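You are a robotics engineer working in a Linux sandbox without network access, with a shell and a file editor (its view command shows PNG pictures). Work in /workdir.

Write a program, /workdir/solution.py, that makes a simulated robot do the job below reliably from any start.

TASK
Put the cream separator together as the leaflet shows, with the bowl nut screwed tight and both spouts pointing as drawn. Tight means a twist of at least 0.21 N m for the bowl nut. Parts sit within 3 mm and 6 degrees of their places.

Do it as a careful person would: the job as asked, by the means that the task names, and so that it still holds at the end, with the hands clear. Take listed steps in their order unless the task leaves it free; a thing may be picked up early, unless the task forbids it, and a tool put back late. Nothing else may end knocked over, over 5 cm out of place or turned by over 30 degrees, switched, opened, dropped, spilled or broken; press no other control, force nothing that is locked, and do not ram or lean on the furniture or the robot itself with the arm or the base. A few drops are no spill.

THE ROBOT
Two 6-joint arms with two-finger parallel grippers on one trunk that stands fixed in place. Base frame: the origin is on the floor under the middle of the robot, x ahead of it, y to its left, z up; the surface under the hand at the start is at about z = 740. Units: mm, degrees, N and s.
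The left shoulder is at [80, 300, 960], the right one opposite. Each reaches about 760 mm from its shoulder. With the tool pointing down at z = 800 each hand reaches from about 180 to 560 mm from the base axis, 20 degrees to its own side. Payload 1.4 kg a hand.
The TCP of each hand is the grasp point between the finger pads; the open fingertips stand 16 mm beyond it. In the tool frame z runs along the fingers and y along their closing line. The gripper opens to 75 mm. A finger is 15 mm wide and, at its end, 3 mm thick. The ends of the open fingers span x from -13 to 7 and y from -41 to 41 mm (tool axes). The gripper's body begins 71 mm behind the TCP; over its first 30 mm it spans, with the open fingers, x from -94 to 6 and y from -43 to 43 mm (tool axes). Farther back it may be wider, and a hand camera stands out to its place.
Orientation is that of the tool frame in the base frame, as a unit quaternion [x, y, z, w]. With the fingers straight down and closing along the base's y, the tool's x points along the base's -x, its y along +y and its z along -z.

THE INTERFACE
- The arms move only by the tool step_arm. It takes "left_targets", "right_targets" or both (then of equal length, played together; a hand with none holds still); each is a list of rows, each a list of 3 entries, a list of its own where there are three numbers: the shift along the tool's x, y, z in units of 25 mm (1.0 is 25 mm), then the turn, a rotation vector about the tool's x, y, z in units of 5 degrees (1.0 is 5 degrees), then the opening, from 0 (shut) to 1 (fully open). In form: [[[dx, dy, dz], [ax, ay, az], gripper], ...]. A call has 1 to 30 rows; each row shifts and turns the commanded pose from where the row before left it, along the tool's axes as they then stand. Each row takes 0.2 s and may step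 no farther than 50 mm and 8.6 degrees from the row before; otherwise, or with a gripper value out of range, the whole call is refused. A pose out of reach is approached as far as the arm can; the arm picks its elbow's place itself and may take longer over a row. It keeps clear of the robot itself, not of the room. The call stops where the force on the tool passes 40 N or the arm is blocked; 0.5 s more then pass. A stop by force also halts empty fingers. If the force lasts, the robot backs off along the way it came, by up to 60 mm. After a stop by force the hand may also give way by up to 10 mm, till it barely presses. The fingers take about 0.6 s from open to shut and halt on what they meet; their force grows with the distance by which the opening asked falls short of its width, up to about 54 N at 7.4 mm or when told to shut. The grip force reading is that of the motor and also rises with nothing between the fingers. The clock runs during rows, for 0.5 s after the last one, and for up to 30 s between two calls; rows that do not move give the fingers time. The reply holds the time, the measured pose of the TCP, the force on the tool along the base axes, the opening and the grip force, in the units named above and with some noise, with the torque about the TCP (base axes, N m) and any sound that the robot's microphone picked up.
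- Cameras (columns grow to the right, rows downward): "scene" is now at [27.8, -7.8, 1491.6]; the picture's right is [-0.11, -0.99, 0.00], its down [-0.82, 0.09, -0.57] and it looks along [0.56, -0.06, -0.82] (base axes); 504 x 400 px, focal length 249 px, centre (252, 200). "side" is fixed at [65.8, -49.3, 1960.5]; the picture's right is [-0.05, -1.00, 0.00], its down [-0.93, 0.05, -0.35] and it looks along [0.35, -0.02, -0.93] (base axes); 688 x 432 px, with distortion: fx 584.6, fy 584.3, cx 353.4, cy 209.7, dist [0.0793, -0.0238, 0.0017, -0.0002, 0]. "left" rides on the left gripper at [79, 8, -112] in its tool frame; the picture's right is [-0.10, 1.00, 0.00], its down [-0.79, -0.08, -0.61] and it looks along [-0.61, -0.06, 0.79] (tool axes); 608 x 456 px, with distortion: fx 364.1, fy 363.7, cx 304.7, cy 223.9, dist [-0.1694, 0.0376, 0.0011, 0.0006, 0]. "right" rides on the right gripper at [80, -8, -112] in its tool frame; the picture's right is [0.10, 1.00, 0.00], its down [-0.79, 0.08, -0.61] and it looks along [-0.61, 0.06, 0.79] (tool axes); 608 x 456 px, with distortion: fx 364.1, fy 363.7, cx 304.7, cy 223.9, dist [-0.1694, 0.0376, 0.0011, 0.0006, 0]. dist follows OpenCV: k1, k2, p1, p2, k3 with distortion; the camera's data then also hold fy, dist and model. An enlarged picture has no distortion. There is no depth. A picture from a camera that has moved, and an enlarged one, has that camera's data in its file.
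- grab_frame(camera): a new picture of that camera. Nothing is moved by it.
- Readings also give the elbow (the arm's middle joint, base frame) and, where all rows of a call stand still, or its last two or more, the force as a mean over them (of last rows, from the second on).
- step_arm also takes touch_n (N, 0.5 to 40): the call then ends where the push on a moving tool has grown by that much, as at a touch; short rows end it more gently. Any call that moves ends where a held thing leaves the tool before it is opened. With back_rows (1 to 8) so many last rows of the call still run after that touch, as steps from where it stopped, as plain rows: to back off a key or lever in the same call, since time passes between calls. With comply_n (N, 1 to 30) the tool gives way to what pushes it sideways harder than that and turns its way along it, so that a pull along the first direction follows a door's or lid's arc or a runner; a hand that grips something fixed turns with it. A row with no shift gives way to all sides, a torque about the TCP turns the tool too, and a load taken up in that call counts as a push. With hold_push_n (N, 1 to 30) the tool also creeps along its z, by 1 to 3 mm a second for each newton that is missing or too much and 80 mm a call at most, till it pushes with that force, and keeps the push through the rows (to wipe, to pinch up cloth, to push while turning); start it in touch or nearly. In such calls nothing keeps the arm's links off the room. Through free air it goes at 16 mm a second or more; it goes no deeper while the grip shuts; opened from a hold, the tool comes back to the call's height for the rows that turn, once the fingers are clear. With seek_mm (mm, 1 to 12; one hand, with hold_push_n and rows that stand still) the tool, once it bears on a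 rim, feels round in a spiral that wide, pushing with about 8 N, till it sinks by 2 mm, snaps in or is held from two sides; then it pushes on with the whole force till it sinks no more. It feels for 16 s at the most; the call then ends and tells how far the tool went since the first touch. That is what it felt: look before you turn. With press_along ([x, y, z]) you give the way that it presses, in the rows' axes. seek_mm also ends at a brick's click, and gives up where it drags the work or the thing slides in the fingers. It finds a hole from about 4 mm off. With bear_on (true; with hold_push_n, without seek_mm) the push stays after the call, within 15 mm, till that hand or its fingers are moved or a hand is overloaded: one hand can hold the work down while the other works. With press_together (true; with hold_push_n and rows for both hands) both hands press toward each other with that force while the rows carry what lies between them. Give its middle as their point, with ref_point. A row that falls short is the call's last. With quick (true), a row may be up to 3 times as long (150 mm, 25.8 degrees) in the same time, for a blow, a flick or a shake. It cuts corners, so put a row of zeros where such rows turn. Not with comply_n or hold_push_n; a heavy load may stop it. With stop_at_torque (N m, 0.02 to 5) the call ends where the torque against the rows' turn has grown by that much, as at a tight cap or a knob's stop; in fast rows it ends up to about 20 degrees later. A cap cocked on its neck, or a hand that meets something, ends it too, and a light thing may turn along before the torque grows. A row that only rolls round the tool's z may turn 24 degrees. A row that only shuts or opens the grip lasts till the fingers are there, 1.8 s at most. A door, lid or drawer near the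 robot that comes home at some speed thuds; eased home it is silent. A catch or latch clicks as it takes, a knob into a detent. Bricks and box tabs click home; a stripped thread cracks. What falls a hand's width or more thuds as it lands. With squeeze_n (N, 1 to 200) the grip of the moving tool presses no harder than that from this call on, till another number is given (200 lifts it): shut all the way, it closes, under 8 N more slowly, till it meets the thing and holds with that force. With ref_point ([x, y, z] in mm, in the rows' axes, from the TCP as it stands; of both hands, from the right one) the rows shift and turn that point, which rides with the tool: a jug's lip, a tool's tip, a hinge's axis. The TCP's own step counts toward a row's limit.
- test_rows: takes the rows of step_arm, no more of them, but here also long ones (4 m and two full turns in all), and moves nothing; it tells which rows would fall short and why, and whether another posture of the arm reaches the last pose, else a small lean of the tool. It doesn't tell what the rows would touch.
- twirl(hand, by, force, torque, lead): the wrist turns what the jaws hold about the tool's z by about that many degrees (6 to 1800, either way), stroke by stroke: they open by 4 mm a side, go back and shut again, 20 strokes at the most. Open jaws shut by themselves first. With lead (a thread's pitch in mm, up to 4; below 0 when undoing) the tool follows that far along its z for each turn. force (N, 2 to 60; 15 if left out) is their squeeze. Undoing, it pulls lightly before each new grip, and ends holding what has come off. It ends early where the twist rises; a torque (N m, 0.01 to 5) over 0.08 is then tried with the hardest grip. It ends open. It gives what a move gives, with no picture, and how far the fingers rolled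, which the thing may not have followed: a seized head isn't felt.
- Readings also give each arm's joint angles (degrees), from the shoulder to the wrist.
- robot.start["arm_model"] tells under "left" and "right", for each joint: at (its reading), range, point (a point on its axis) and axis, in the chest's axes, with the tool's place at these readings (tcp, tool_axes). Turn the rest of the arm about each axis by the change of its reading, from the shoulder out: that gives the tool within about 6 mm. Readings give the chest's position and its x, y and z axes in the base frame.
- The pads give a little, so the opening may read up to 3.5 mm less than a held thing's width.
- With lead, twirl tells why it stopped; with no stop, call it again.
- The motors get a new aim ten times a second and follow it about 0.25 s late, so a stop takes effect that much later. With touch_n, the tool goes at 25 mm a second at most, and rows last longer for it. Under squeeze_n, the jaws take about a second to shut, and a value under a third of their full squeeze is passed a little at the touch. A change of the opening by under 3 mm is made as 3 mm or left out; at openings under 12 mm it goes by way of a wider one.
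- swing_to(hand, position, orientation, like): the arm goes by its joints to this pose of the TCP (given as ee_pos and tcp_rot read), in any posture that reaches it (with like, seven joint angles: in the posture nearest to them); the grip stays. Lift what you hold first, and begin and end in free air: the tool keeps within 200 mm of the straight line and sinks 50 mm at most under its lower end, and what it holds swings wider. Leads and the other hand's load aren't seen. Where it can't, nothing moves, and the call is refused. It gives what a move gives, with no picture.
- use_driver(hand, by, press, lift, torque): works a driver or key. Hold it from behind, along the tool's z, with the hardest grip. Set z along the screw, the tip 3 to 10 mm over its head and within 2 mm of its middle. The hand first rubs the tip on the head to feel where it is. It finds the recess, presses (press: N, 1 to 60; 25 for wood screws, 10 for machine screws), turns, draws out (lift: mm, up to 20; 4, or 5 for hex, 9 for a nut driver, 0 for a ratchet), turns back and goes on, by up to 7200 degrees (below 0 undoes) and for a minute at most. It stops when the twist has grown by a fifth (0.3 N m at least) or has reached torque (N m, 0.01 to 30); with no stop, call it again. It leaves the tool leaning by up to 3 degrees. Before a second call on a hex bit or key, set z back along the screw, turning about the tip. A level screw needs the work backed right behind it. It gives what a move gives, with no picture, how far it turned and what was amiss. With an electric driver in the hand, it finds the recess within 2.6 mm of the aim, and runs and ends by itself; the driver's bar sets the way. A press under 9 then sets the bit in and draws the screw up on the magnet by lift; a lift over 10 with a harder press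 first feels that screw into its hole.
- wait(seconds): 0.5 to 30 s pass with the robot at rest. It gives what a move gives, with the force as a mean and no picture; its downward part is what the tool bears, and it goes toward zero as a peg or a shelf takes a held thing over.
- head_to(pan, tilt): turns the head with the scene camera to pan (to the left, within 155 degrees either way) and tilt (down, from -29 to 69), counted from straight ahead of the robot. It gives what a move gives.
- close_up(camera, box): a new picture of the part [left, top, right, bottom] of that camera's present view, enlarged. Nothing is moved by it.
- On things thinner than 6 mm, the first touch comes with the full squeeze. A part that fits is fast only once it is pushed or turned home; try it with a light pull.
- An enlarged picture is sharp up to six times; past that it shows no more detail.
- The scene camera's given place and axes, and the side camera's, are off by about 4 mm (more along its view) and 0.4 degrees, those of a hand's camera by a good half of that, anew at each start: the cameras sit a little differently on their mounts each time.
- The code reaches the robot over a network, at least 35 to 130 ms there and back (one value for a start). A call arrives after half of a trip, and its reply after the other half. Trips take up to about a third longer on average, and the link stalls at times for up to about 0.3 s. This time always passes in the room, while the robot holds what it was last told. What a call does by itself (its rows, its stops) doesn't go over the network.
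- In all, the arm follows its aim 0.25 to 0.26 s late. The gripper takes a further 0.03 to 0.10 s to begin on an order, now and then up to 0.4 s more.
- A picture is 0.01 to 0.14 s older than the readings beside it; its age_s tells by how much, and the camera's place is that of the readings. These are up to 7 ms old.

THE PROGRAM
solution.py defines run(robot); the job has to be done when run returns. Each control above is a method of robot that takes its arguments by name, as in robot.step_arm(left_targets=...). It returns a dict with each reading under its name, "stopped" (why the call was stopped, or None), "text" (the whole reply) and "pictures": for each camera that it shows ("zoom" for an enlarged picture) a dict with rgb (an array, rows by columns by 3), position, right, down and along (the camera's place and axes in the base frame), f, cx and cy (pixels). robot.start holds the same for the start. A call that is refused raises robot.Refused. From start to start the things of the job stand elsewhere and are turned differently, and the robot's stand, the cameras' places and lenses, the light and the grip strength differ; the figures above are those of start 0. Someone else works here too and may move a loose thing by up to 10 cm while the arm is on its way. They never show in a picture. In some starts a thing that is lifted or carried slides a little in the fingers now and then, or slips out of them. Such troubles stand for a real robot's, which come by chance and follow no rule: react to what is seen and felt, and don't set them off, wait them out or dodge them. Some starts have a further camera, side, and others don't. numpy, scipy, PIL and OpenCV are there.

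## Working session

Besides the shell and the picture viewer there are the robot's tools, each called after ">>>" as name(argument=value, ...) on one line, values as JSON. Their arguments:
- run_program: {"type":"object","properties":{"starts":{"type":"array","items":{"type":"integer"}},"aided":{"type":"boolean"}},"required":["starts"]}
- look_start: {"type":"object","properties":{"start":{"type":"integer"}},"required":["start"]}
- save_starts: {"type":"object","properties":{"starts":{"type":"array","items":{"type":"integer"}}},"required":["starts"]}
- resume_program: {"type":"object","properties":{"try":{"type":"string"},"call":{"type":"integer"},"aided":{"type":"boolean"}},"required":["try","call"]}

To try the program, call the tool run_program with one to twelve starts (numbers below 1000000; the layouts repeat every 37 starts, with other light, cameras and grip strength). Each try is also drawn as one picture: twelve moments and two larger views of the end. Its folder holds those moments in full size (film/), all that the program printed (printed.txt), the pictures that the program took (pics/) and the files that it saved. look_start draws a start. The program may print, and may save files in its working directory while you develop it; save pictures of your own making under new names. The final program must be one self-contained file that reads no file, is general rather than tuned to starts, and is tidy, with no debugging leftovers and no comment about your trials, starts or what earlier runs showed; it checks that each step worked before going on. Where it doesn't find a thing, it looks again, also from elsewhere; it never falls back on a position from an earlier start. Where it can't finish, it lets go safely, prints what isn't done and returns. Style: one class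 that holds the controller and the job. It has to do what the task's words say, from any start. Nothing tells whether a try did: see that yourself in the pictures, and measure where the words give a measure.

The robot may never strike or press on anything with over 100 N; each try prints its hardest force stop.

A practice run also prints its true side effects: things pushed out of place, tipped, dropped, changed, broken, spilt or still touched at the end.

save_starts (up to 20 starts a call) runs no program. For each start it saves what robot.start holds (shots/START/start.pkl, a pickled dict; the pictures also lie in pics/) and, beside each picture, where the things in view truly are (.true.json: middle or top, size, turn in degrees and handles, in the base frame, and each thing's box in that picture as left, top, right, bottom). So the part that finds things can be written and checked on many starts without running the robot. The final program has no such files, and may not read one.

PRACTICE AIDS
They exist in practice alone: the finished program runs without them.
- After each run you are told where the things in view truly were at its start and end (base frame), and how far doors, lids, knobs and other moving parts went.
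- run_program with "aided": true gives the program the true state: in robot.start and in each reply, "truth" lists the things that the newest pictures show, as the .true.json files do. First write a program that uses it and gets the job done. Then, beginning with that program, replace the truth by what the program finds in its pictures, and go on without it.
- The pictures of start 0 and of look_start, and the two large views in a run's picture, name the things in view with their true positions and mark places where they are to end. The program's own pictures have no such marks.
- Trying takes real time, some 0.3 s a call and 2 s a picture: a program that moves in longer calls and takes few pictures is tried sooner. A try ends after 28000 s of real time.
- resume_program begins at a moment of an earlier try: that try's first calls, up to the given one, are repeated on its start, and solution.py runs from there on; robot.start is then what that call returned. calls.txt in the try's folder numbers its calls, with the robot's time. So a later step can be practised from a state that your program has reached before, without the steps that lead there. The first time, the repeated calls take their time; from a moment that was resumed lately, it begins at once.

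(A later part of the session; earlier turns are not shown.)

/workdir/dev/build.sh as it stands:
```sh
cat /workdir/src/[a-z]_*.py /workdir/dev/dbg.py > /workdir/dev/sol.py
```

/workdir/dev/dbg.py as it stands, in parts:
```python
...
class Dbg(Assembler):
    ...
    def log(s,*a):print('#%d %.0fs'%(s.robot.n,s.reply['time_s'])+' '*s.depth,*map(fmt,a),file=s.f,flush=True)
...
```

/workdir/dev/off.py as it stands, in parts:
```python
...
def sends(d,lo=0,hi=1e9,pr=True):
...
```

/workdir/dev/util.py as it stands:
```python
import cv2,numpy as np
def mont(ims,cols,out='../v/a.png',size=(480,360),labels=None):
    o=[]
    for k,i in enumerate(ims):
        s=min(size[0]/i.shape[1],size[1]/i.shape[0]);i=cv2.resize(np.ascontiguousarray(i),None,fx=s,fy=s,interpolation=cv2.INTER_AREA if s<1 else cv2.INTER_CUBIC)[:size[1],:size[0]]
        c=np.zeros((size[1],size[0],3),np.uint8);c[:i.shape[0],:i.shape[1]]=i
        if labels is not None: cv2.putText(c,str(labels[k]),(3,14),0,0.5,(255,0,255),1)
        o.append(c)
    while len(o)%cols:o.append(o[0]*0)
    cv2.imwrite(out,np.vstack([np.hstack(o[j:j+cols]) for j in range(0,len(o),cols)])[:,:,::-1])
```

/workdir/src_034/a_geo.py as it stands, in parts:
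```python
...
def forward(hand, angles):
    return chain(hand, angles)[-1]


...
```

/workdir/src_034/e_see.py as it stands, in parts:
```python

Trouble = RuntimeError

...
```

>>> run_program(starts=[37,39,41,42,43,44,45,46,47,48,49,50], aided=true)

```text
start 37: the program ran to its end; ended at 1491 s after 1038 calls; force stops 0; side effects: none; picture: runs/034_start37/film.png
truly, at the start (base frame, mm): bowl bottom middle [608.0, -280.0, 780.0], turned 97.0 degrees; rubber ring middle [480.0, -379.0, 751.0], turned -68.0 degrees; distributor cone middle [558.0, -528.0, 759.0], turned 40.0 degrees; cone disc middle [301.0, -315.0, 768.0], turned -92.0 degrees; cone disc middle [298.0, -397.0, 768.0], turned -92.0 degrees; cone disc middle [295.0, -479.0, 768.0], turned -92.0 degrees; cone disc middle [292.0, -561.0, 768.0], turned -92.0 degrees; cone disc middle [383.0, -318.0, 768.0], turned -92.0 degrees; cone disc middle [380.0, -400.0, 768.0], turned -92.0 degrees; cone disc middle [374.0, -564.0, 768.0], turned -92.0 degrees; necked disc middle [377.0, -482.0, 773.0], turned -92.0 degrees; bowl hood middle [604.0, -399.0, 769.0], turned -117.0 degrees; milk spout middle [571.0, 56.0, 769.0], turned -14.0 degrees; cream spout middle [348.0, 353.0, 757.0], turned -100.0 degrees; float chamber middle [393.0, 67.0, 761.0], turned -179.0 degrees; float middle [293.0, -104.0, 753.0], turned -144.0 degrees
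truly, at the end (base frame, mm): bowl bottom middle [450.0, -120.0, 886.0], turned 143.0 degrees; rubber ring middle [449.0, -120.0, 853.0], turned 29.0 degrees; distributor cone middle [450.0, -120.0, 882.0], turned 75.0 degrees; cone disc middle [450.0, -120.0, 878.0], turned -107.0 degrees; cone disc middle [450.0, -120.0, 881.0], turned -34.0 degrees; cone disc middle [451.0, -120.0, 884.0], turned -94.0 degrees; cone disc middle [450.0, -120.0, 887.0], turned -33.0 degrees; cone disc middle [451.0, -120.0, 869.0], turned -76.0 degrees; cone disc middle [451.0, -120.0, 872.0], turned -75.0 degrees; cone disc middle [451.0, -120.0, 875.0], turned -42.0 degrees; necked disc middle [450.0, -119.0, 895.0], turned -57.0 degrees; bowl hood middle [451.0, -120.0, 884.0], turned -90.0 degrees; milk spout middle [450.0, -88.0, 874.0], turned 89.0 degrees; cream spout middle [450.0, -154.0, 914.0], turned -90.0 degrees; float chamber middle [450.0, -122.0, 945.0], turned 161.0 degrees; float middle [450.0, -122.0, 947.0], turned -165.0 degrees
fitted 19

start 39: the program ran to its end; ended at 1538 s after 1134 calls; force stops 0; side effects: none; picture: runs/034_start39/film.png
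truly, at the start (base frame, mm): bowl bottom middle [542.0, -292.0, 780.0], turned -131.0 degrees; rubber ring middle [539.0, -139.0, 751.0], turned -121.0 degrees; distributor cone middle [407.0, -466.0, 759.0], turned 53.0 degrees; cone disc middle [310.0, -68.0, 768.0], turned -91.0 degrees; cone disc middle [309.0, -150.0, 768.0], turned -91.0 degrees; cone disc middle [308.0, -232.0, 768.0], turned -91.0 degrees; cone disc middle [307.0, -314.0, 768.0], turned -91.0 degrees; cone disc middle [392.0, -69.0, 768.0], turned -91.0 degrees; cone disc middle [391.0, -151.0, 768.0], turned -91.0 degrees; cone disc middle [389.0, -315.0, 768.0], turned -91.0 degrees; necked disc middle [390.0, -233.0, 773.0], turned -91.0 degrees; bowl hood middle [728.0, 6.0, 769.0], turned -11.0 degrees; milk spout middle [748.0, 192.0, 769.0], turned -15.0 degrees; cream spout middle [345.0, 435.0, 757.0], turned -77.0 degrees; float chamber middle [442.0, 214.0, 762.0], turned 85.0 degrees; float middle [620.0, -29.0, 753.0], turned 47.0 degrees
truly, at the end (base frame, mm): bowl bottom middle [500.0, 80.0, 886.0], turned -97.0 degrees; rubber ring middle [499.0, 80.0, 853.0], turned -142.0 degrees; distributor cone middle [500.0, 80.0, 882.0], turned 101.0 degrees; cone disc middle [499.0, 80.0, 878.0], turned -62.0 degrees; cone disc middle [500.0, 80.0, 881.0], turned -62.0 degrees; cone disc middle [500.0, 80.0, 884.0], turned -143.0 degrees; cone disc middle [499.0, 80.0, 887.0], turned -121.0 degrees; cone disc middle [501.0, 80.0, 869.0], turned -74.0 degrees; cone disc middle [500.0, 80.0, 872.0], turned -22.0 degrees; cone disc middle [500.0, 79.0, 875.0], turned -82.0 degrees; necked disc middle [500.0, 80.0, 895.0], turned -120.0 degrees; bowl hood middle [499.0, 80.0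, 884.0], turned -160.0 degrees; milk spout middle [500.0, 112.0, 874.0], turned 89.0 degrees; cream spout middle [501.0, 47.0, 914.0], turned -90.0 degrees; float chamber middle [501.0, 80.0, 945.0], turned 62.0 degrees; float middle [501.0, 80.0, 947.0], turned 27.0 degrees
fitted 19

start 41: the program ran to its end; ended at 806 s after 506 calls; force stops 2, the hardest at 54 N; side effects: sep disc1 is still touched; sep plug is still touched; picture: runs/034_start41/film.png
truly, at the start (base frame, mm): bowl bottom middle [479.0, -233.0, 780.0], turned -71.0 degrees; rubber ring middle [391.0, -325.0, 751.0], turned -91.0 degrees; distributor cone middle [418.0, -431.0, 759.0], turned -53.0 degrees; cone disc middle [222.0, -243.0, 768.0], turned -95.0 degrees; cone disc middle [215.0, -325.0, 768.0], turned -95.0 degrees; cone disc middle [208.0, -406.0, 768.0], turned -95.0 degrees; cone disc middle [202.0, -488.0, 768.0], turned -95.0 degrees; cone disc middle [304.0, -250.0, 768.0], turned -95.0 degrees; cone disc middle [297.0, -332.0, 768.0], turned -95.0 degrees; cone disc middle [283.0, -495.0, 768.0], turned -95.0 degrees; necked disc middle [290.0, -413.0, 773.0], turned -95.0 degrees; bowl hood middle [536.0, -350.0, 769.0], turned 15.0 degrees; milk spout middle [631.0, 60.0, 769.0], turned 5.0 degrees; cream spout middle [224.0, 304.0, 757.0], turned -57.0 degrees; float chamber middle [351.0, 74.0, 761.0], turned 62.0 degrees; float middle [229.0, -73.0, 753.0], turned -106.0 degrees
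truly, at the end (base frame, mm): bowl bottom middle [400.0, -70.0, 886.0], turned -25.0 degrees; rubber ring middle [400.0, -71.0, 853.0], turned 21.0 degrees; distributor cone middle [400.0, -70.0, 882.0], turned -1.0 degrees; cone disc middle [-244.0, -711.0, 1399.0], turned 6.0 degrees; cone disc middle [140.0, -337.0, 768.0], turned -115.0 degrees; cone disc middle [105.0, -412.0, 768.0], turned -115.0 degrees; cone disc middle [75.0, -487.0, 771.0], turned -177.0 degrees; cone disc middle [400.0, -70.0, 869.0], turned -72.0 degrees; cone disc middle [400.0, -70.0, 872.0], turned -66.0 degrees; cone disc middle [400.0, -70.0, 875.0], turned -25.0 degrees; necked disc middle [179.0, -446.0, 773.0], turned -115.0 degrees; bowl hood middle [536.0, -350.0, 769.0], turned 15.0 degrees; milk spout middle [631.0, 60.0, 769.0], turned 5.0 degrees; cream spout middle [224.0, 304.0, 757.0], turned -57.0 degrees; float chamber middle [351.0, 74.0, 761.0], turned 62.0 degrees; float middle [229.0, -73.0, 753.0], turned -106.0 degrees
fitted 6

start 42: the program ran to its end; ended at 1563 s after 1050 calls; force stops 0; side effects: none; picture: runs/034_start42/film.png
truly, at the start (base frame, mm): bowl bottom middle [638.0, -75.0, 780.0], turned -14.0 degrees; rubber ring middle [501.0, -243.0, 751.0], turned -76.0 degrees; distributor cone middle [595.0, -237.0, 759.0], turned -39.0 degrees; cone disc middle [261.0, -195.0, 768.0], turned -83.0 degrees; cone disc middle [271.0, -276.0, 768.0], turned -83.0 degrees; cone disc middle [280.0, -357.0, 768.0], turned -83.0 degrees; cone disc middle [290.0, -439.0, 768.0], turned -83.0 degrees; cone disc middle [343.0, -185.0, 768.0], turned -83.0 degrees; cone disc middle [352.0, -266.0, 768.0], turned -83.0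 degrees; cone disc middle [371.0, -429.0, 768.0], turned -83.0 degrees; necked disc middle [362.0, -348.0, 773.0], turned -83.0 degrees; bowl hood middle [545.0, -138.0, 769.0], turned 172.0 degrees; milk spout middle [577.0, 221.0, 769.0], turned 93.0 degrees; cream spout middle [331.0, 378.0, 757.0], turned -154.0 degrees; float chamber middle [280.0, 188.0, 761.0], turned -173.0 degrees; float middle [313.0, 60.0, 753.0], turned 174.0 degrees
truly, at the end (base frame, mm): bowl bottom middle [450.0, 30.0, 886.0], turned 23.0 degrees; rubber ring middle [450.0, 31.0, 853.0], turned -4.0 degrees; distributor cone middle [450.0, 30.0, 882.0], turned -21.0 degrees; cone disc middle [449.0, 31.0, 887.0], turned -51.0 degrees; cone disc middle [449.0, 30.0, 884.0], turned -52.0 degrees; cone disc middle [450.0, 31.0, 881.0], turned -122.0 degrees; cone disc middle [449.0, 30.0, 878.0], turned -73.0 degrees; cone disc middle [450.0, 31.0, 875.0], turned -65.0 degrees; cone disc middle [450.0, 30.0, 872.0], turned -73.0 degrees; cone disc middle [450.0, 31.0, 869.0], turned -34.0 degrees; necked disc middle [450.0, 31.0, 895.0], turned -31.0 degrees; bowl hood middle [450.0, 31.0, 884.0], turned 169.0 degrees; milk spout middle [451.0, 63.0, 874.0], turned 89.0 degrees; cream spout middle [450.0, -4.0, 914.0], turned -90.0 degrees; float chamber middle [451.0, 30.0, 945.0], turned 161.0 degrees; float middle [451.0, 30.0, 947.0], turned -166.0 degrees
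fitted 19

start 43: the program ran to its end; ended at 1488 s after 1040 calls; force stops 0; side effects: none; picture: runs/034_start43/film.png
truly, at the start (base frame, mm): bowl bottom middle [479.0, -128.0, 780.0], turned -88.0 degrees; rubber ring middle [511.0, -258.0, 751.0], turned -83.0 degrees; distributor cone middle [465.0, -354.0, 759.0], turned -122.0 degrees; cone disc middle [279.0, -112.0, 768.0], turned -96.0 degrees; cone disc middle [270.0, -194.0, 768.0], turned -96.0 degrees; cone disc middle [261.0, -275.0, 768.0], turned -96.0 degrees; cone disc middle [253.0, -357.0, 768.0], turned -96.0 degrees; cone disc middle [361.0, -121.0, 768.0], turned -96.0 degrees; cone disc middle [352.0, -202.0, 768.0], turned -96.0 degrees; cone disc middle [334.0, -365.0, 768.0], turned -96.0 degrees; necked disc middle [343.0, -284.0, 773.0], turned -96.0 degrees; bowl hood middle [592.0, -49.0, 769.0], turned -104.0 degrees; milk spout middle [563.0, 195.0, 769.0], turned 20.0 degrees; cream spout middle [363.0, 529.0, 757.0], turned 91.0 degrees; float chamber middle [326.0, 203.0, 761.0], turned 111.0 degrees; float middle [404.0, 339.0, 753.0], turned -155.0 degrees
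truly, at the end (base frame, mm): bowl bottom middle [450.0, 30.0, 886.0], turned -37.0 degrees; rubber ring middle [450.0, 30.0, 853.0], turned 16.0 degrees; distributor cone middle [450.0, 30.0, 882.0], turned -71.0 degrees; cone disc middle [450.0, 29.0, 878.0], turned -70.0 degrees; cone disc middle [449.0, 29.0, 881.0], turned -70.0 degrees; cone disc middle [451.0, 30.0, 884.0], turned -144.0 degrees; cone disc middle [450.0, 29.0, 887.0], turned -130.0 degrees; cone disc middle [450.0, 30.0, 869.0], turned -80.0 degrees; cone disc middle [450.0, 30.0, 872.0], turned -79.0 degrees; cone disc middle [451.0, 30.0, 875.0], turned -40.0 degrees; necked disc middle [451.0, 30.0, 895.0], turned -33.0 degrees; bowl hood middle [451.0, 30.0, 884.0], turned -98.0 degrees; milk spout middle [451.0, 63.0, 874.0], turned 89.0 degrees; cream spout middle [450.0, -2.0, 914.0], turned -90.0 degrees; float chamber middle [449.0, 31.0, 945.0], turned 109.0 degrees; float middle [449.0, 30.0, 947.0], turned 164.0 degrees
fitted 19

start 44: the program ran to its end; ended at 1429 s after 1003 calls; force stops 1, the hardest at 40 N; side effects: none; picture: runs/034_start44/film.png
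truly, at the start (base frame, mm): bowl bottom middle [529.0, -243.0, 780.0], turned -6.0 degrees; rubber ring middle [405.0, -309.0, 751.0], turned -89.0 degrees; distributor cone middle [425.0, -191.0, 759.0], turned -79.0 degrees; cone disc middle [243.0, -234.0, 768.0], turned -90.0 degrees; cone disc middle [244.0, -316.0, 768.0], turned -90.0 degrees; cone disc middle [245.0, -398.0, 768.0], turned -90.0 degrees; cone disc middle [245.0, -480.0, 768.0], turned -90.0 degrees; cone disc middle [325.0, -234.0, 768.0], turned -90.0 degrees; cone disc middle [326.0, -316.0, 768.0], turned -90.0 degrees; cone disc middle [327.0, -480.0, 768.0], turned -90.0 degrees; necked disc middle [327.0, -398.0, 773.0], turned -90.0 degrees; bowl hood middle [520.0, -362.0, 769.0], turned -140.0 degrees; milk spout middle [515.0, 95.0, 769.0], turned -23.0 degrees; cream spout middle [264.0, 386.0, 757.0], turned -89.0 degrees; float chamber middle [318.0, 182.0, 761.0], turned 173.0 degrees; float middle [266.0, -42.0, 753.0], turned 161.0 degrees
truly, at the end (base frame, mm): bowl bottom middle [400.0, -70.0, 886.0], turned 23.0 degrees; rubber ring middle [400.0, -70.0, 853.0], turned -18.0 degrees; distributor cone middle [400.0, -71.0, 882.0], turned -71.0 degrees; cone disc middle [400.0, -71.0, 887.0], turned -83.0 degrees; cone disc middle [400.0, -70.0, 884.0], turned -64.0 degrees; cone disc middle [400.0, -71.0, 881.0], turned -95.0 degrees; cone disc middle [400.0, -70.0, 878.0], turned -52.0 degrees; cone disc middle [400.0, -71.0, 875.0], turned -81.0 degrees; cone disc middle [400.0, -71.0, 872.0], turned -62.0 degrees; cone disc middle [400.0, -71.0, 869.0], turned -32.0 degrees; necked disc middle [400.0, -71.0, 895.0], turned 8.0 degrees; bowl hood middle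 [400.0, -71.0, 884.0], turned -114.0 degrees; milk spout middle [399.0, -37.0, 874.0], turned 91.0 degrees; cream spout middle [401.0, -104.0, 914.0], turned -89.0 degrees; float chamber middle [400.0, -71.0, 945.0], turned 141.0 degrees; float middle [400.0, -70.0, 947.0], turned 140.0 degrees
fitted 19

start 45: the program ran to its end; ended at 1553 s after 1138 calls; force stops 0; side effects: none; picture: runs/034_start45/film.png
truly, at the start (base frame, mm): bowl bottom middle [666.0, -173.0, 780.0], turned -24.0 degrees; rubber ring middle [542.0, -421.0, 751.0], turned -79.0 degrees; distributor cone middle [475.0, -545.0, 759.0], turned -59.0 degrees; cone disc middle [305.0, -317.0, 768.0], turned -89.0 degrees; cone disc middle [306.0, -399.0, 768.0], turned -89.0 degrees; cone disc middle [307.0, -481.0, 768.0], turned -89.0 degrees; cone disc middle [309.0, -563.0, 768.0], turned -89.0 degrees; cone disc middle [386.0, -316.0, 768.0], turned -89.0 degrees; cone disc middle [388.0, -398.0, 768.0], turned -89.0 degrees; cone disc middle [391.0, -562.0, 768.0], turned -89.0 degrees; necked disc middle [389.0, -480.0, 773.0], turned -89.0 degrees; bowl hood middle [556.0, -270.0, 769.0], turned -93.0 degrees; milk spout middle [680.0, -4.0, 769.0], turned -148.0 degrees; cream spout middle [340.0, 323.0, 757.0], turned 95.0 degrees; float chamber middle [309.0, 112.0, 761.0], turned -137.0 degrees; float middle [356.0, -65.0, 753.0], turned 111.0 degrees
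truly, at the end (base frame, mm): bowl bottom middle [500.0, -120.0, 886.0], turned -37.0 degrees; rubber ring middle [499.0, -119.0, 853.0], turned -9.0 degrees; distributor cone middle [500.0, -120.0, 882.0], turned -25.0 degrees; cone disc middle [501.0, -120.0, 887.0], turned -66.0 degrees; cone disc middle [501.0, -120.0, 884.0], turned -47.0 degrees; cone disc middle [500.0, -120.0, 881.0], turned -105.0 degrees; cone disc middle [501.0, -120.0, 878.0], turned -34.0 degrees; cone disc middle [501.0, -119.0, 875.0], turned -85.0 degrees; cone disc middle [501.0, -120.0, 872.0], turned -104.0 degrees; cone disc middle [500.0, -120.0, 869.0], turned -35.0 degrees; necked disc middle [500.0, -120.0, 895.0], turned -67.0 degrees; bowl hood middle [501.0, -120.0, 884.0], turned -86.0 degrees; milk spout middle [500.0, -87.0, 874.0], turned 90.0 degrees; cream spout middle [501.0, -153.0, 914.0], turned -90.0 degrees; float chamber middle [501.0, -119.0, 945.0], turned -175.0 degrees; float middle [501.0, -119.0, 947.0], turned 93.0 degrees
fitted 19

start 46: the program ran to its end; ended at 1580 s after 1152 calls; force stops 0; side effects: none; picture: runs/034_start46/film.png
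truly, at the start (base frame, mm): bowl bottom middle [468.0, -62.0, 780.0], turned -88.0 degrees; rubber ring middle [475.0, -161.0, 751.0], turned -118.0 degrees; distributor cone middle [530.0, -272.0, 759.0], turned -110.0 degrees; cone disc middle [257.0, -123.0, 768.0], turned -92.0 degrees; cone disc middle [255.0, -205.0, 768.0], turned -92.0 degrees; cone disc middle [252.0, -287.0, 768.0], turned -92.0 degrees; cone disc middle [250.0, -369.0, 768.0], turned -92.0 degrees; cone disc middle [339.0, -125.0, 768.0], turned -92.0 degrees; cone disc middle [337.0, -207.0, 768.0], turned -92.0 degrees; cone disc middle [332.0, -371.0, 768.0], turned -92.0 degrees; necked disc middle [334.0, -289.0, 773.0], turned -92.0 degrees; bowl hood middle [570.0, -85.0, 769.0], turned -3.0 degrees; milk spout middle [587.0, 249.0, 769.0], turned -1.0 degrees; cream spout middle [302.0, 451.0, 757.0], turned -80.0 degrees; float chamber middle [322.0, 249.0, 761.0], turned -66.0 degrees; float middle [267.0, 11.0, 753.0], turned -93.0 degrees
truly, at the end (base frame, mm): bowl bottom middle [450.0, 80.0, 886.0], turned -97.0 degrees; rubber ring middle [449.0, 80.0, 853.0], turned -163.0 degrees; distributor cone middle [450.0, 80.0, 882.0], turned -84.0 degrees; cone disc middle [450.0, 80.0, 878.0], turned -73.0 degrees; cone disc middle [451.0, 81.0, 881.0], turned -64.0 degrees; cone disc middle [450.0, 80.0, 884.0], turned -145.0 degrees; cone disc middle [451.0, 80.0, 887.0], turned 35.0 degrees; cone disc middle [451.0, 80.0, 869.0], turned -83.0 degrees; cone disc middle [451.0, 81.0, 872.0], turned -47.0 degrees; cone disc middle [451.0, 80.0, 875.0], turned -19.0 degrees; necked disc middle [451.0, 80.0, 895.0], turned -112.0 degrees; bowl hood middle [450.0,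 80.0, 884.0], turned 3.0 degrees; milk spout middle [451.0, 113.0, 874.0], turned 90.0 degrees; cream spout middle [450.0, 47.0, 914.0], turned -90.0 degrees; float chamber middle [449.0, 81.0, 945.0], turned -103.0 degrees; float middle [450.0, 81.0, 947.0], turned -63.0 degrees
fitted 19

start 47: the program ran to its end; ended at 1487 s after 1089 calls; force stops 0; side effects: none; picture: runs/034_start47/film.png
truly, at the start (base frame, mm): bowl bottom middle [458.0, 176.0, 780.0], turned -104.0 degrees; rubber ring middle [443.0, -166.0, 751.0], turned -107.0 degrees; distributor cone middle [512.0, -305.0, 759.0], turned 136.0 degrees; cone disc middle [254.0, -142.0, 768.0], turned -87.0 degrees; cone disc middle [258.0, -223.0, 768.0], turned -87.0 degrees; cone disc middle [261.0, -305.0, 768.0], turned -87.0 degrees; cone disc middle [265.0, -387.0, 768.0], turned -87.0 degrees; cone disc middle [336.0, -138.0, 768.0], turned -87.0 degrees; cone disc middle [340.0, -220.0, 768.0], turned -87.0 degrees; cone disc middle [347.0, -384.0, 768.0], turned -87.0 degrees; necked disc middle [343.0, -302.0, 773.0], turned -87.0 degrees; bowl hood middle [587.0, -82.0, 769.0], turned -91.0 degrees; milk spout middle [654.0, 161.0, 769.0], turned 34.0 degrees; cream spout middle [261.0, 430.0, 757.0], turned -101.0 degrees; float chamber middle [300.0, 244.0, 761.0], turned -80.0 degrees; float middle [283.0, 28.0, 753.0], turned 43.0 degrees
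truly, at the end (base frame, mm): bowl bottom middle [450.0, 30.0, 886.0], turned -96.0 degrees; rubber ring middle [450.0, 31.0, 853.0], turned -154.0 degrees; distributor cone middle [450.0, 29.0, 882.0], turned 174.0 degrees; cone disc middle [450.0, 29.0, 887.0], turned -59.0 degrees; cone disc middle [450.0, 29.0, 884.0], turned -52.0 degrees; cone disc middle [450.0, 29.0, 881.0], turned -125.0 degrees; cone disc middle [449.0, 29.0, 878.0], turned 43.0 degrees; cone disc middle [450.0, 29.0, 875.0], turned -57.0 degrees; cone disc middle [450.0, 29.0, 872.0], turned -27.0 degrees; cone disc middle [449.0, 29.0, 869.0], turned -34.0 degrees; necked disc middle [450.0, 30.0, 896.0], turned -29.0 degrees; bowl hood middle [450.0, 30.0, 884.0], turned 149.0 degrees; milk spout middle [449.0, 63.0, 874.0], turned 91.0 degrees; cream spout middle [450.0, -4.0, 914.0], turned -91.0 degrees; float chamber middle [450.0, 29.0, 945.0], turned -73.0 degrees; float middle [451.0, 27.0, 947.0], turned 67.0 degrees
fitted 19

start 48: the program ran to its end; ended at 1494 s after 1067 calls; force stops 0; side effects: none; picture: runs/034_start48/film.png
truly, at the start (base frame, mm): bowl bottom middle [471.0, -123.0, 780.0], turned 65.0 degrees; rubber ring middle [463.0, -272.0, 751.0], turned -107.0 degrees; distributor cone middle [539.0, -422.0, 759.0], turned -6.0 degrees; cone disc middle [255.0, -164.0, 768.0], turned -91.0 degrees; cone disc middle [254.0, -246.0, 768.0], turned -91.0 degrees; cone disc middle [253.0, -328.0, 768.0], turned -91.0 degrees; cone disc middle [252.0, -410.0, 768.0], turned -91.0 degrees; cone disc middle [337.0, -165.0, 768.0], turned -91.0 degrees; cone disc middle [336.0, -247.0, 768.0], turned -91.0 degrees; cone disc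 middle [334.0, -411.0, 768.0], turned -91.0 degrees; necked disc middle [335.0, -329.0, 773.0], turned -91.0 degrees; bowl hood middle [601.0, -324.0, 769.0], turned -120.0 degrees; milk spout middle [585.0, 229.0, 769.0], turned -5.0 degrees; cream spout middle [306.0, 531.0, 757.0], turned 97.0 degrees; float chamber middle [387.0, 208.0, 761.0], turned -2.0 degrees; float middle [311.0, 34.0, 753.0], turned 87.0 degrees
truly, at the end (base frame, mm): bowl bottom middle [450.0, 30.0, 886.0], turned 84.0 degrees; rubber ring middle [450.0, 31.0, 853.0], turned -128.0 degrees; distributor cone middle [450.0, 30.0, 882.0], turned 40.0 degrees; cone disc middle [451.0, 29.0, 878.0], turned -82.0 degrees; cone disc middle [451.0, 30.0, 881.0], turned -64.0 degrees; cone disc middle [450.0, 30.0, 884.0], turned -132.0 degrees; cone disc middle [450.0, 30.0, 887.0], turned -101.0 degrees; cone disc middle [451.0, 30.0, 869.0], turned -66.0 degrees; cone disc middle [451.0, 30.0, 872.0], turned -41.0 degrees; cone disc middle [450.0, 29.0, 875.0], turned -42.0 degrees; necked disc middle [450.0, 30.0, 895.0], turned -107.0 degrees; bowl hood middle [450.0, 30.0, 884.0], turned -92.0 degrees; milk spout middle [450.0, 62.0, 874.0], turned 90.0 degrees; cream spout middle [450.0, -4.0, 914.0], turned -90.0 degrees; float chamber middle [450.0, 30.0, 945.0], turned -23.0 degrees; float middle [449.0, 30.0, 947.0], turned 105.0 degrees
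fitted 19

start 49: the program ran to its end; ended at 1439 s after 1020 calls; force stops 0; side effects: none; picture: runs/034_start49/film.png
truly, at the start (base frame, mm): bowl bottom middle [559.0, -222.0, 780.0], turned 127.0 degrees; rubber ring middle [468.0, -385.0, 751.0], turned -91.0 degrees; distributor cone middle [547.0, -446.0, 759.0], turned 173.0 degrees; cone disc middle [291.0, -256.0, 768.0], turned -91.0 degrees; cone disc middle [289.0, -338.0, 768.0], turned -91.0 degrees; cone disc middle [287.0, -420.0, 768.0], turned -91.0 degrees; cone disc middle [285.0, -502.0, 768.0], turned -91.0 degrees; cone disc middle [373.0, -258.0, 768.0], turned -91.0 degrees; cone disc middle [371.0, -340.0, 768.0], turned -91.0 degrees; cone disc middle [367.0, -504.0, 768.0], turned -91.0 degrees; necked disc middle [369.0, -422.0, 773.0], turned -91.0 degrees; bowl hood middle [584.0, -359.0, 769.0], turned 42.0 degrees; milk spout middle [508.0, 78.0, 769.0], turned 9.0 degrees; cream spout middle [373.0, 281.0, 757.0], turned 173.0 degrees; float chamber middle [308.0, 43.0, 761.0], turned 170.0 degrees; float middle [279.0, -152.0, 753.0], turned -98.0 degrees
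truly, at the end (base frame, mm): bowl bottom middle [450.0, -120.0, 886.0], turned 144.0 degrees; rubber ring middle [450.0, -120.0, 853.0], turned 31.0 degrees; distributor cone middle [450.0, -120.0, 882.0], turned -153.0 degrees; cone disc middle [450.0, -120.0, 878.0], turned -100.0 degrees; cone disc middle [451.0, -120.0, 881.0], turned -30.0 degrees; cone disc middle [450.0, -119.0, 884.0], turned -99.0 degrees; cone disc middle [450.0, -119.0, 887.0], turned -49.0 degrees; cone disc middle [450.0, -120.0, 869.0], turned -80.0 degrees; cone disc middle [451.0, -120.0, 872.0], turned -89.0 degrees; cone disc middle [450.0, -120.0, 875.0], turned -49.0 degrees; necked disc middle [450.0, -119.0, 895.0], turned -52.0 degrees; bowl hood middle [450.0, -120.0, 884.0], turned 65.0 degrees; milk spout middle [450.0, -87.0, 874.0], turned 89.0 degrees; cream spout middle [450.0, -153.0, 914.0], turned -90.0 degrees; float chamber middle [450.0, -120.0, 945.0], turned 130.0 degrees; float middle [450.0, -120.0, 947.0], turned -126.0 degrees
fitted 19

start 50: the program ran to its end; ended at 1191 s after 661 calls; force stops 0; side effects: none; picture: runs/034_start50/film.png
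truly, at the start (base frame, mm): bowl bottom middle [639.0, -30.0, 780.0], turned 165.0 degrees; rubber ring middle [576.0, -223.0, 751.0], turned -99.0 degrees; distributor cone middle [481.0, -237.0, 759.0], turned -124.0 degrees; cone disc middle [274.0, -127.0, 768.0], turned -90.0 degrees; cone disc middle [274.0, -209.0, 768.0], turned -90.0 degrees; cone disc middle [274.0, -291.0, 768.0], turned -90.0 degrees; cone disc middle [274.0, -373.0, 768.0], turned -90.0 degrees; cone disc middle [356.0, -128.0, 768.0], turned -90.0 degrees; cone disc middle [356.0, -210.0, 768.0], turned -90.0 degrees; cone disc middle [356.0, -374.0, 768.0], turned -90.0 degrees; necked disc middle [356.0, -292.0, 773.0], turned -90.0 degrees; bowl hood middle [451.0, -372.0, 769.0], turned 99.0 degrees; milk spout middle [618.0, 244.0, 769.0], turned 8.0 degrees; cream spout middle [311.0, 433.0, 757.0], turned -104.0 degrees; float chamber middle [384.0, 217.0, 761.0], turned 120.0 degrees; float middle [295.0, 71.0, 753.0], turned 175.0 degrees
truly, at the end (base frame, mm): bowl bottom middle [450.0, 30.0, 886.0], turned -146.0 degrees; rubber ring middle [451.0, 29.0, 853.0], turned -112.0 degrees; distributor cone middle [451.0, 29.0, 882.0], turned -103.0 degrees; cone disc middle [451.0, 30.0, 878.0], turned -68.0 degrees; cone disc middle [451.0, 29.0, 881.0], turned -66.0 degrees; cone disc middle [451.0, 30.0, 884.0], turned -141.0 degrees; cone disc middle [451.0, 29.0, 887.0], turned 29.0 degrees; cone disc middle [451.0, 29.0, 869.0], turned -68.0 degrees; cone disc middle [451.0, 29.0, 872.0], turned -29.0 degrees; cone disc middle [450.0, 29.0, 875.0], turned -36.0 degrees; necked disc middle [450.0, 29.0, 895.0], turned -93.0 degrees; bowl hood middle [508.0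, -372.0, 771.0], turned -10.0 degrees; milk spout middle [618.0, 244.0, 769.0], turned 8.0 degrees; cream spout middle [311.0, 433.0, 757.0], turned -104.0 degrees; float chamber middle [384.0, 217.0, 761.0], turned 120.0 degrees; float middle [295.0, 71.0, 753.0], turned 175.0 degrees
fitted 11
```

```bash
cd /workdir/dev; for s in 37 39 41 42 43 44 45 46 47 48 49 50; do echo "== $s: $(grep -E '!!|accept.*False|search|lower -> False|aim ' ../runs/034_start$s/log.txt | sed 's/  */ /g; s/ [0-9]*s / /; s/RuntimeError//' | cut -c1-110 | head -12 | tr '\n' '|')"; done
```

```text
== 37: #345 lower -> False|#439 lower -> False|#455 lower -> False|#470 lower -> False|
== 39: #826 accept milk -> False|#835 !! grip ('the hand is held back')|#840 accept milk -> False|#877 lower -> False|
== 41: #127 accept ring -> False|#285 !! grip ('the hand is held back')|#291 !! grip ('the hand is held back')|#300 !! grip ('the hand is held back')|#306 !! grip ('the hand is held back')|#369 lower -> False|#369 !! align ('a pose is out of reach')|#378 !! align ('stopped in row 18 (right hand): the force on the tool passed its limit at 50 N (the readings a|#383 !! put_on ('stopped in row 6 (right hand): the force on the tool passed its limit at 54 N (the readings a|#419 !! put_on ('it does not go on')|#443 !! put_on ('it does not go on')|#474 !! align ('a pose is out of reach')|
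== 42: #469 !! grip ('it is not where it was expected')|#471 search hood|
== 43: 
== 44: #256 lower -> False|#435 !! work_fingers ('stopped in row 1 (right hand): the force on the tool passed its limit at 40 N (the read|
== 45: #356 lower -> False|#371 lower -> False|#386 lower -> False|#803 accept milk -> False|#895 accept cream -> False|
== 46: #266 lower -> False|#285 lower -> False|#302 lower -> False|#430 lower -> False|#502 !! grip ('the hand is held back')|#953 !! put_on ('stopped in row 6 (left hand): the held thing left the tool; the commanded pose is now the mea|#955 search chamber|
== 47: #123 accept ring -> False|#301 lower -> False|#794 !! grip ('the hand is held back')|
== 48: #239 lower -> False|#256 lower -> False|#357 lower -> False|#373 lower -> False|#391 lower -> False|
== 49: 
== 50: #234 lower -> False|#253 lower -> False|#270 lower -> False|#521 !! put_on ('stopped in row 5 (right hand): the held thing left the tool; the commanded pose is now the me|#523 search hood|#546 !! grip ('it is not where it was expected')|#548 search hood|#587 search hood|#612 !! grip ('it has been moved')|#616 !! grip ('it has been moved')|#623 !! grip ('the hand is held back')|#627 !! grip ('it is not where it was expected')|
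```

```bash
cd /workdir/dev; cat > lg.sh <<'E'
# lg.sh run lo hi
awk -v lo=$2 -v hi=$3 '{n=substr($1,2)+0; if(substr($1,1,1)!="#")n=l; l=n; if(n>=lo&&n<=hi)print}' /workdir/runs/$1/log.txt | sed 's/  */ /g; s/ [0-9]*s / /; s/RuntimeError//; s/\[ /[/g; s/ T\[[^]]*\]//' | cut -c1-${4:-140}
E
sh lg.sh 034_start41 272 384
```

```text
#272 at [0.5 0.8 139.3] lean [-0.1 -0.1] F[0. 0.8 0.3] o50.4
#273 at [-0. 0. 135.8] lean [-0.2 -0. ] F[-0.5 0.4 4.6] o50.4
#274 lower -> True
#274 let_go disc
#275 work_fingers right 66 -> 66.40
#279 stack [-0.1 -0. -0.1] [0.6 -0.7 0.1]
#279 see disc pic280 0.51 0.57 [0.1 0.3 130.1] lean [0.1 -0.1]
#279 accept disc -> True
#279 install disc
#279 plan disc -> l t30 s0 h-90 y40 c5.5
#279 grip disc l t30 s0 h-90 y40 c5.5
#281 work_fingers right 14.00 -> 13.90
#283 see disc pic284 0.84 [-176. -172.5 22.8] lean [0. -0.] d [0.4 0.5 -0.2] 0
#285 settle 1 [-2.4 -13.1 -17. ] [-0.3 0.4 -0. ]
#285 !! grip ('the hand is held back')
#285 recover disc
#286 work_fingers left 66 -> 65.70
#287 plan disc -> l t30 s0 h-90 y40 c6.4
#287 grip disc l t30 s0 h-90 y40 c6.4
#289 see disc pic290 0.84 [-176.7 -172.6 22.8] lean [0. -0.] d [-0.7 -0.1 -0.1] 0
#291 settle 1 [-3.2 -9. -17.8] [0.3 0.2 -0.2]
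#291 !! grip ('the hand is held back')
#291 recover disc
#292 work_fingers left 66 -> 65.70
#293 plan disc -> l t45 s0 h-120 y70 c7.8
#293 grip disc l t45 s0 h-120 y70 c7.8
#295 see disc pic296 0.84 [-176.8 -173. 22.7] lean [0. -0.] d [-0.1 -0.4 -0.1] 0
#297 settle 1 [-0.9 0.2 0.6] [0.2 -0.2 -0.2]
#300 settle 2 [-0.8 1.6 -10.4] [0.5 0.1 -0.2]
#300 !! grip ('the hand is held back')
#300 recover disc
#301 work_fingers left 66 -> 65.70
#302 plan disc -> l t30 s0 h-90 y40 c8.5
#302 grip disc l t30 s0 h-90 y40 c8.5
#304 see disc pic305 0.87 [-176.7 -172.8 22.6] lean [0. -0.] d [0.1 0.1 -0.1] 0
#306 settle 1 [-0.4 -12.7 -22.1] [0.2 -0. 0.2]
#306 !! grip ('the hand is held back')
#306 recover disc
#307 work_fingers left 66 -> 65.70
#308 plan disc -> r t15 s0 h-90 y120 c8.9
#308 grip disc r t15 s0 h-90 y120 c8.9
#310 work_fingers left 14.00 -> 14.00
#313 see disc pic314 0.86 [-177.4 -173.5 22.7] lean [0. -0.] d [-0.7 -0.7 0.1] 0
#316 settle 2 [0.5 -0.7 0.8] [-0.2 -0.1 -0.2]
#321 settle 4 [0. 0.4 0.4] [0.1 -0.3 0.2]
#323 work_fingers right 0 18 -> 50.40
#325 see disc pic326 0.85 [-176.6 -172.8 51.2] lean [-0.3 -0.2] d [0.1 0.2 0.1] 0
#325 put_on disc r t15 s0 h-90 y120 c8.9
#327 align disc r t15 s0 h-90 y120 c8.9 188
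#331 stack [-0. 0. 0.] [0. -0. 0.]
#331 see disc pic332 0.00 0.68 [-75.8 -55. 412.5] lean [-20.5 -17.1] d [-1.3 -0.1 0.1] 2
#334 settle 1 [77.8 55.3 -223.4] [-24. 14.9 36.1]
#336 stack [-0. 0. 0.] [0. -0. 0.]
#336 see disc pic337 0.00 0.70 [-76.1 -53.9 412. ] lean [-20.7 -17. ] d [-0.1 -0. 0.1] 0
#339 settle 1 [77.9 55.3 -223.5] [-24. 15.1 36.2]
#341 stack [-0. 0. 0.] [-0. 0. -0.]
#341 see disc pic342 0.00 0.69 [-76. -53.8 412. ] lean [-20.7 -16.9] d [0. 0. -0.] 0
#344 settle 1 [26.2 89.6 -351.1] [-24.3 35.7 23.7]
#344 align disc r t15 s0 h-90 y120 c8.9 160
#349 stack [-0. 0. 0.] [0. 0. 0.]
#349 see disc pic350 0.00 0.67 [-222.7 -154.6 419.2] lean [-36.4 -17.7] d [0.7 0.3 -0. ] 2
#353 settle 1 [43.2 204. -148.9] [27.7 54.7 36.2]
#355 stack [-0. 0. 0.] [-0. -0. -0.]
#355 see disc pic356 0.00 0.60 [-40.2 -207.5 311.2] lean [-33.3 37.1] d [0. -0.3 -0.1] 1
#358 settle 1 [44.9 205.1 -144.8] [29.2 53.9 36.9]
#360 stack [-0. 0. 0.] [-0. -0. 0.]
#360 see disc pic361 0.00 0.60 [-42. -208.3 307.3] lean [-32.7 37.3] d [0. 0. -0.] 0
#363 settle 1 [134.3 211.8 -134.1] [32.9 33.5 44. ]
#363 lower disc [405.9 -68. 876. ]
#364 at [-169.8 -220.4 298.9] lean [-11.9 29.7] F[0.9 0.9 0. ] o50.2
#365 at [-171.2 -220.8 300. ] lean [-12.2 29.3] F[-0.3 1. -0.2] o50.2
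#366 at [-172. -221.1 300.3] lean [-12.2 29.1] F[0.9 0.4 0.1] o50.2
#367 at [-165.2 -204.5 308.8] lean [-13.5 27.3] F[0.3 -1.4 -1.5] o50.2
#368 at [-55.1 -138.5 377.9] lean [-22.9 15.8] F[-0.3 -0.6 -0.7] o50.2
#369 lower -> False
#369 align disc r t15 s0 h-90 y120 c8.9 160
#369 !! align ('a pose is out of reach')
#369 recover disc
#370 work_fingers left 66 -> 65.80
#372 put_on disc r t15 s0 h-90 y120 c8.9
#374 align disc r t15 s0 h-90 y120 c8.9 160
#377 stack [0. 0. 0.] [0. -0. 0.]
#377 see disc pic378 0.05 0.45 [-374.3 -585. 117.2] lean [36.6 37. ] d [0.1 0.3 -0. ] 1
#378 TEXT ['the right forearm leant on something, up to 15 N']
#378 !! align ('stopped in row 18 (right hand): the force on the tool passed its limit at 50 N (the readings are from after the stop); the c
#378 recover disc
#379 work_fingers left 66 -> 65.80
#381 put_on disc r t15 s0 h-90 y120 c8.9
#383 !! put_on ('stopped in row 6 (right hand): the force on the tool passed its limit at 54 N (the readings are from after the stop); the c
#383 recover disc
#384 work_fingers left 66 -> 65.80
```

View /workdir/runs/034_start41/film.png

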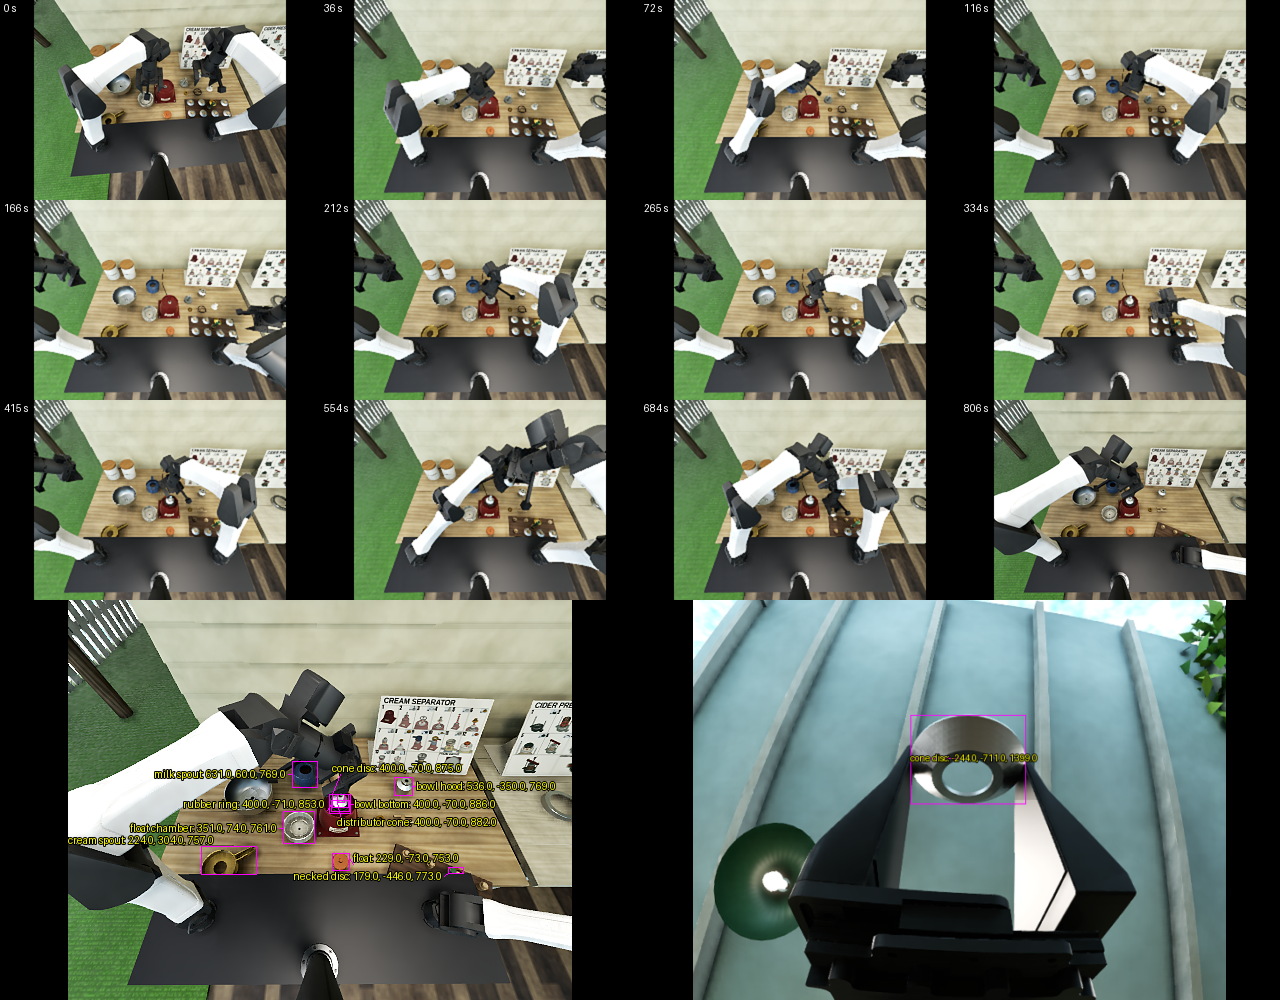

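```bash
cd /workdir/dev; python - <<E
from off import *
g=lambda v,k=0:' '.join('%.*f'%(k,x) for x in v)
for n,ins,h,c0,a0,pl,path,a1,F,T,op,held in sends((34,41),pr=False):
    if 280<=n<=312 or 325<=n<=329:print(n,ins[:4],h[0],len(path),'cmd',g(path[-1]),'| res',g(path[-1]-a1,1),'| p',g(forward(h,a1)[:3,3]),'F',g(F))
    if n==309:
        for q in path:print('    ',g(q),'|',g(forward(h,q)[:3,3]))
E
sed -n '283,286p;309,311p' ../runs/034_start41/calls.txt | cut -c1-300; grep TEXT ../runs/034_start*/log.txt | cut -c1-200 | head -20
```

```text
280 grip r 15 cmd -31 3 -10 -15 42 75 | res -0.0 -0.2 -1.1 0.8 0.6 0.3 | p 399 -412 1094 F -0 1 -2
281 work r 1 cmd -31 3 -10 -16 42 75 | res 0.0 -0.1 -0.6 0.5 0.3 0.0 | p 399 -412 1094 F 1 -1 0
282 grip l 30 cmd -71 46 -18 -60 -12 -15 | res 0.1 -0.3 -0.0 -0.3 -0.3 0.3 | p 214 -224 853 F 1 -2 -0
284 grip l 5 cmd -72 56 -26 -62 -12 -14 | res -0.5 5.0 -4.4 -0.9 -0.7 1.0 | p 216 -235 829 F -1 2 -0
285 grip l 1 cmd -73 59 -28 -64 -12 -13 | res -0.9 7.9 -6.4 -2.3 -0.8 1.6 | p 216 -235 829 F -1 2 -0
286 work l 1 cmd -73 59 -28 -64 -12 -13 | res -0.9 7.9 -6.4 -2.3 -0.8 1.6 | p 216 -235 829 F -0 2 -0
287 reco l 4 cmd -73 57 -30 -60 -12 -13 | res -1.0 5.7 -5.3 -2.1 -0.7 1.5 | p 217 -238 846 F -1 0 -0
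288 grip l 12 cmd -72 53 -24 -62 -13 -14 | res -0.5 6.2 -4.5 -3.2 -1.1 1.0 | p 213 -225 856 F 1 -2 -1
290 grip l 5 cmd -73 57 -26 -63 -12 -14 | res -0.9 5.6 -4.0 -0.9 -0.4 1.2 | p 215 -240 830 F -1 2 -1
291 grip l 1 cmd -73 60 -28 -64 -12 -13 | res -1.4 8.2 -5.6 -2.0 -0.4 1.5 | p 215 -240 830 F 0 2 -0
292 work l 1 cmd -73 60 -28 -64 -12 -13 | res -1.4 8.2 -5.6 -2.0 -0.4 1.5 | p 215 -240 830 F -0 3 -0
293 reco l 4 cmd -73 57 -30 -60 -12 -13 | res -1.4 6.0 -4.6 -1.9 -0.1 1.5 | p 215 -241 845 F 0 0 -2
294 grip l 13 cmd -64 54 -16 -69 -39 -45 | res -1.3 7.6 -2.4 -4.5 -0.4 1.5 | p 235 -218 854 F 0 -2 1
296 grip l 6 cmd -66 54 -17 -72 -38 -42 | res -0.9 1.0 -2.0 0.2 0.4 0.9 | p 219 -242 811 F -2 4 1
297 grip l 1 cmd -67 54 -18 -72 -37 -42 | res -0.9 0.8 -1.7 0.1 0.4 0.7 | p 216 -246 812 F -0 2 0
298 grip l 5 cmd -67 57 -16 -75 -37 -42 | res -1.0 2.0 -1.1 -0.5 0.5 0.3 | p 216 -247 798 F 1 0 0
299 grip l 1 cmd -67 58 -16 -75 -37 -42 | res -1.0 2.9 -1.1 -0.8 0.5 0.1 | p 216 -247 798 F -0 -0 1
300 grip l 1 cmd -67 59 -16 -76 -37 -42 | res -1.0 3.8 -1.1 -1.1 0.5 -0.2 | p 216 -247 798 F -0 -0 0
301 work l 1 cmd -67 59 -16 -76 -37 -42 | res -1.0 3.8 -1.1 -1.1 0.5 -0.2 | p 216 -247 798 F -0 0 0
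302 reco l 4 cmd -67 56 -18 -72 -37 -42 | res -1.2 2.1 -1.2 -1.3 0.4 0.1 | p 217 -246 813 F 1 -2 -1
303 grip l 17 cmd -72 49 -20 -62 -12 -15 | res -0.9 1.2 0.8 -2.5 0.6 0.2 | p 212 -229 851 F 1 -3 -1
305 grip l 5 cmd -73 57 -25 -63 -11 -14 | res -1.0 6.8 -4.1 -1.1 0.9 0.9 | p 213 -236 834 F -0 2 -0
306 grip l 1 cmd -73 61 -27 -64 -11 -14 | res -1.4 10.3 -6.3 -2.6 1.3 1.4 | p 213 -236 834 F -1 2 1
307 work l 1 cmd -73 61 -27 -64 -11 -14 | res -1.4 10.3 -6.3 -2.6 1.3 1.4 | p 213 -236 834 F 0 2 -0
308 reco l 4 cmd -73 58 -29 -60 -11 -14 | res -1.4 8.1 -5.0 -2.9 1.0 1.2 | p 214 -238 850 F 0 0 -1
309 grip l 30 cmd 30 12 -14 -19 -41 -74 | res 79.2 -45.5 61.6 -9.4 -22.3 -46.5 | p 381 -128 1007 F 0 -0 -0
     -73 60 -33 -58 -11 -14 | 208 -259 806
     -73 61 -39 -52 -11 -14 | 210 -265 828
     -73 62 -49 -43 -11 -14 | 212 -269 861
     -73 63 -59 -35 -11 -14 | 211 -268 894
     -73 64 -67 -27 -11 -14 | 214 -261 925
     -69 61 -65 -26 -12 -16 | 246 -245 940
     -65 59 -63 -26 -13 -18 | 277 -228 946
     -61 57 -61 -26 -14 -21 | 307 -209 953
     -58 55 -59 -25 -16 -23 | 335 -188 960
     -54 53 -57 -25 -17 -25 | 361 -166 966
     -50 52 -55 -25 -18 -27 | 386 -141 973
     -46 50 -53 -25 -19 -29 | 410 -114 980
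     -42 48 -51 -24 -20 -32 | 432 -86 986
     -38 46 -49 -24 -21 -34 | 451 -56 993
     -34 44 -47 -24 -23 -37 | 468 -26 999
     -30 42 -45 -23 -24 -39 | 483 7 1005
     -26 39 -43 -23 -25 -42 | 496 42 1012
     -21 37 -41 -23 -26 -44 | 506 77 1018
     -17 35 -38 -22 -28 -47 | 513 112 1024
     -12 33 -36 -22 -29 -49 | 517 147 1030
     -8 31 -34 -22 -30 -52 | 518 184 1036
     -3 28 -31 -21 -32 -55 | 516 222 1042
     2 26 -29 -21 -33 -58 | 511 258 1047
     7 23 -26 -21 -35 -61 | 503 293 1053
     13 21 -23 -20 -36 -64 | 491 329 1058
     18 18 -20 -20 -38 -67 | 475 364 1063
     24 15 -17 -19 -40 -71 | 457 396 1068
     28 13 -15 -19 -41 -73 | 443 416 1071
     30 12 -14 -19 -41 -74 | 436 425 1073
     30 12 -14 -19 -41 -74 | 436 425 1073
310 work l 1 cmd -49 57 -76 -10 -20 -28 | res 0.5 0.4 0.5 0.3 -0.6 -0.4 | p 381 -129 1020 F 0 0 -1
312 grip r 33 cmd 22 -3 51 -34 -14 -110 | res 0.2 0.7 -0.3 -0.1 0.2 -0.3 | p 222 -237 842 F -0 -0 0
327 put_ r 36 cmd 32 33 -20 -22 -1 0 | res 4.5 34.7 2.7 -12.1 4.6 34.4 | p 335 -144 1157 F -0 -1 -1
329 alig r 40 cmd 33 24 45 -77 -1 -1 | res 2.8 28.5 60.9 -63.6 5.2 35.0 | p 329 -137 1145 F 0 -0 2
283 474.2 s close_up
284 475.8 s step_arm
285 476.6 s step_arm
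286 477.4 s step_arm
309 517.5 s step_arm
310 518.7 s step_arm
311 526.2 s step_arm
../runs/034_start41/log.txt:#378 623s    TEXT ['the right forearm leant on something, up to 15 N']
```

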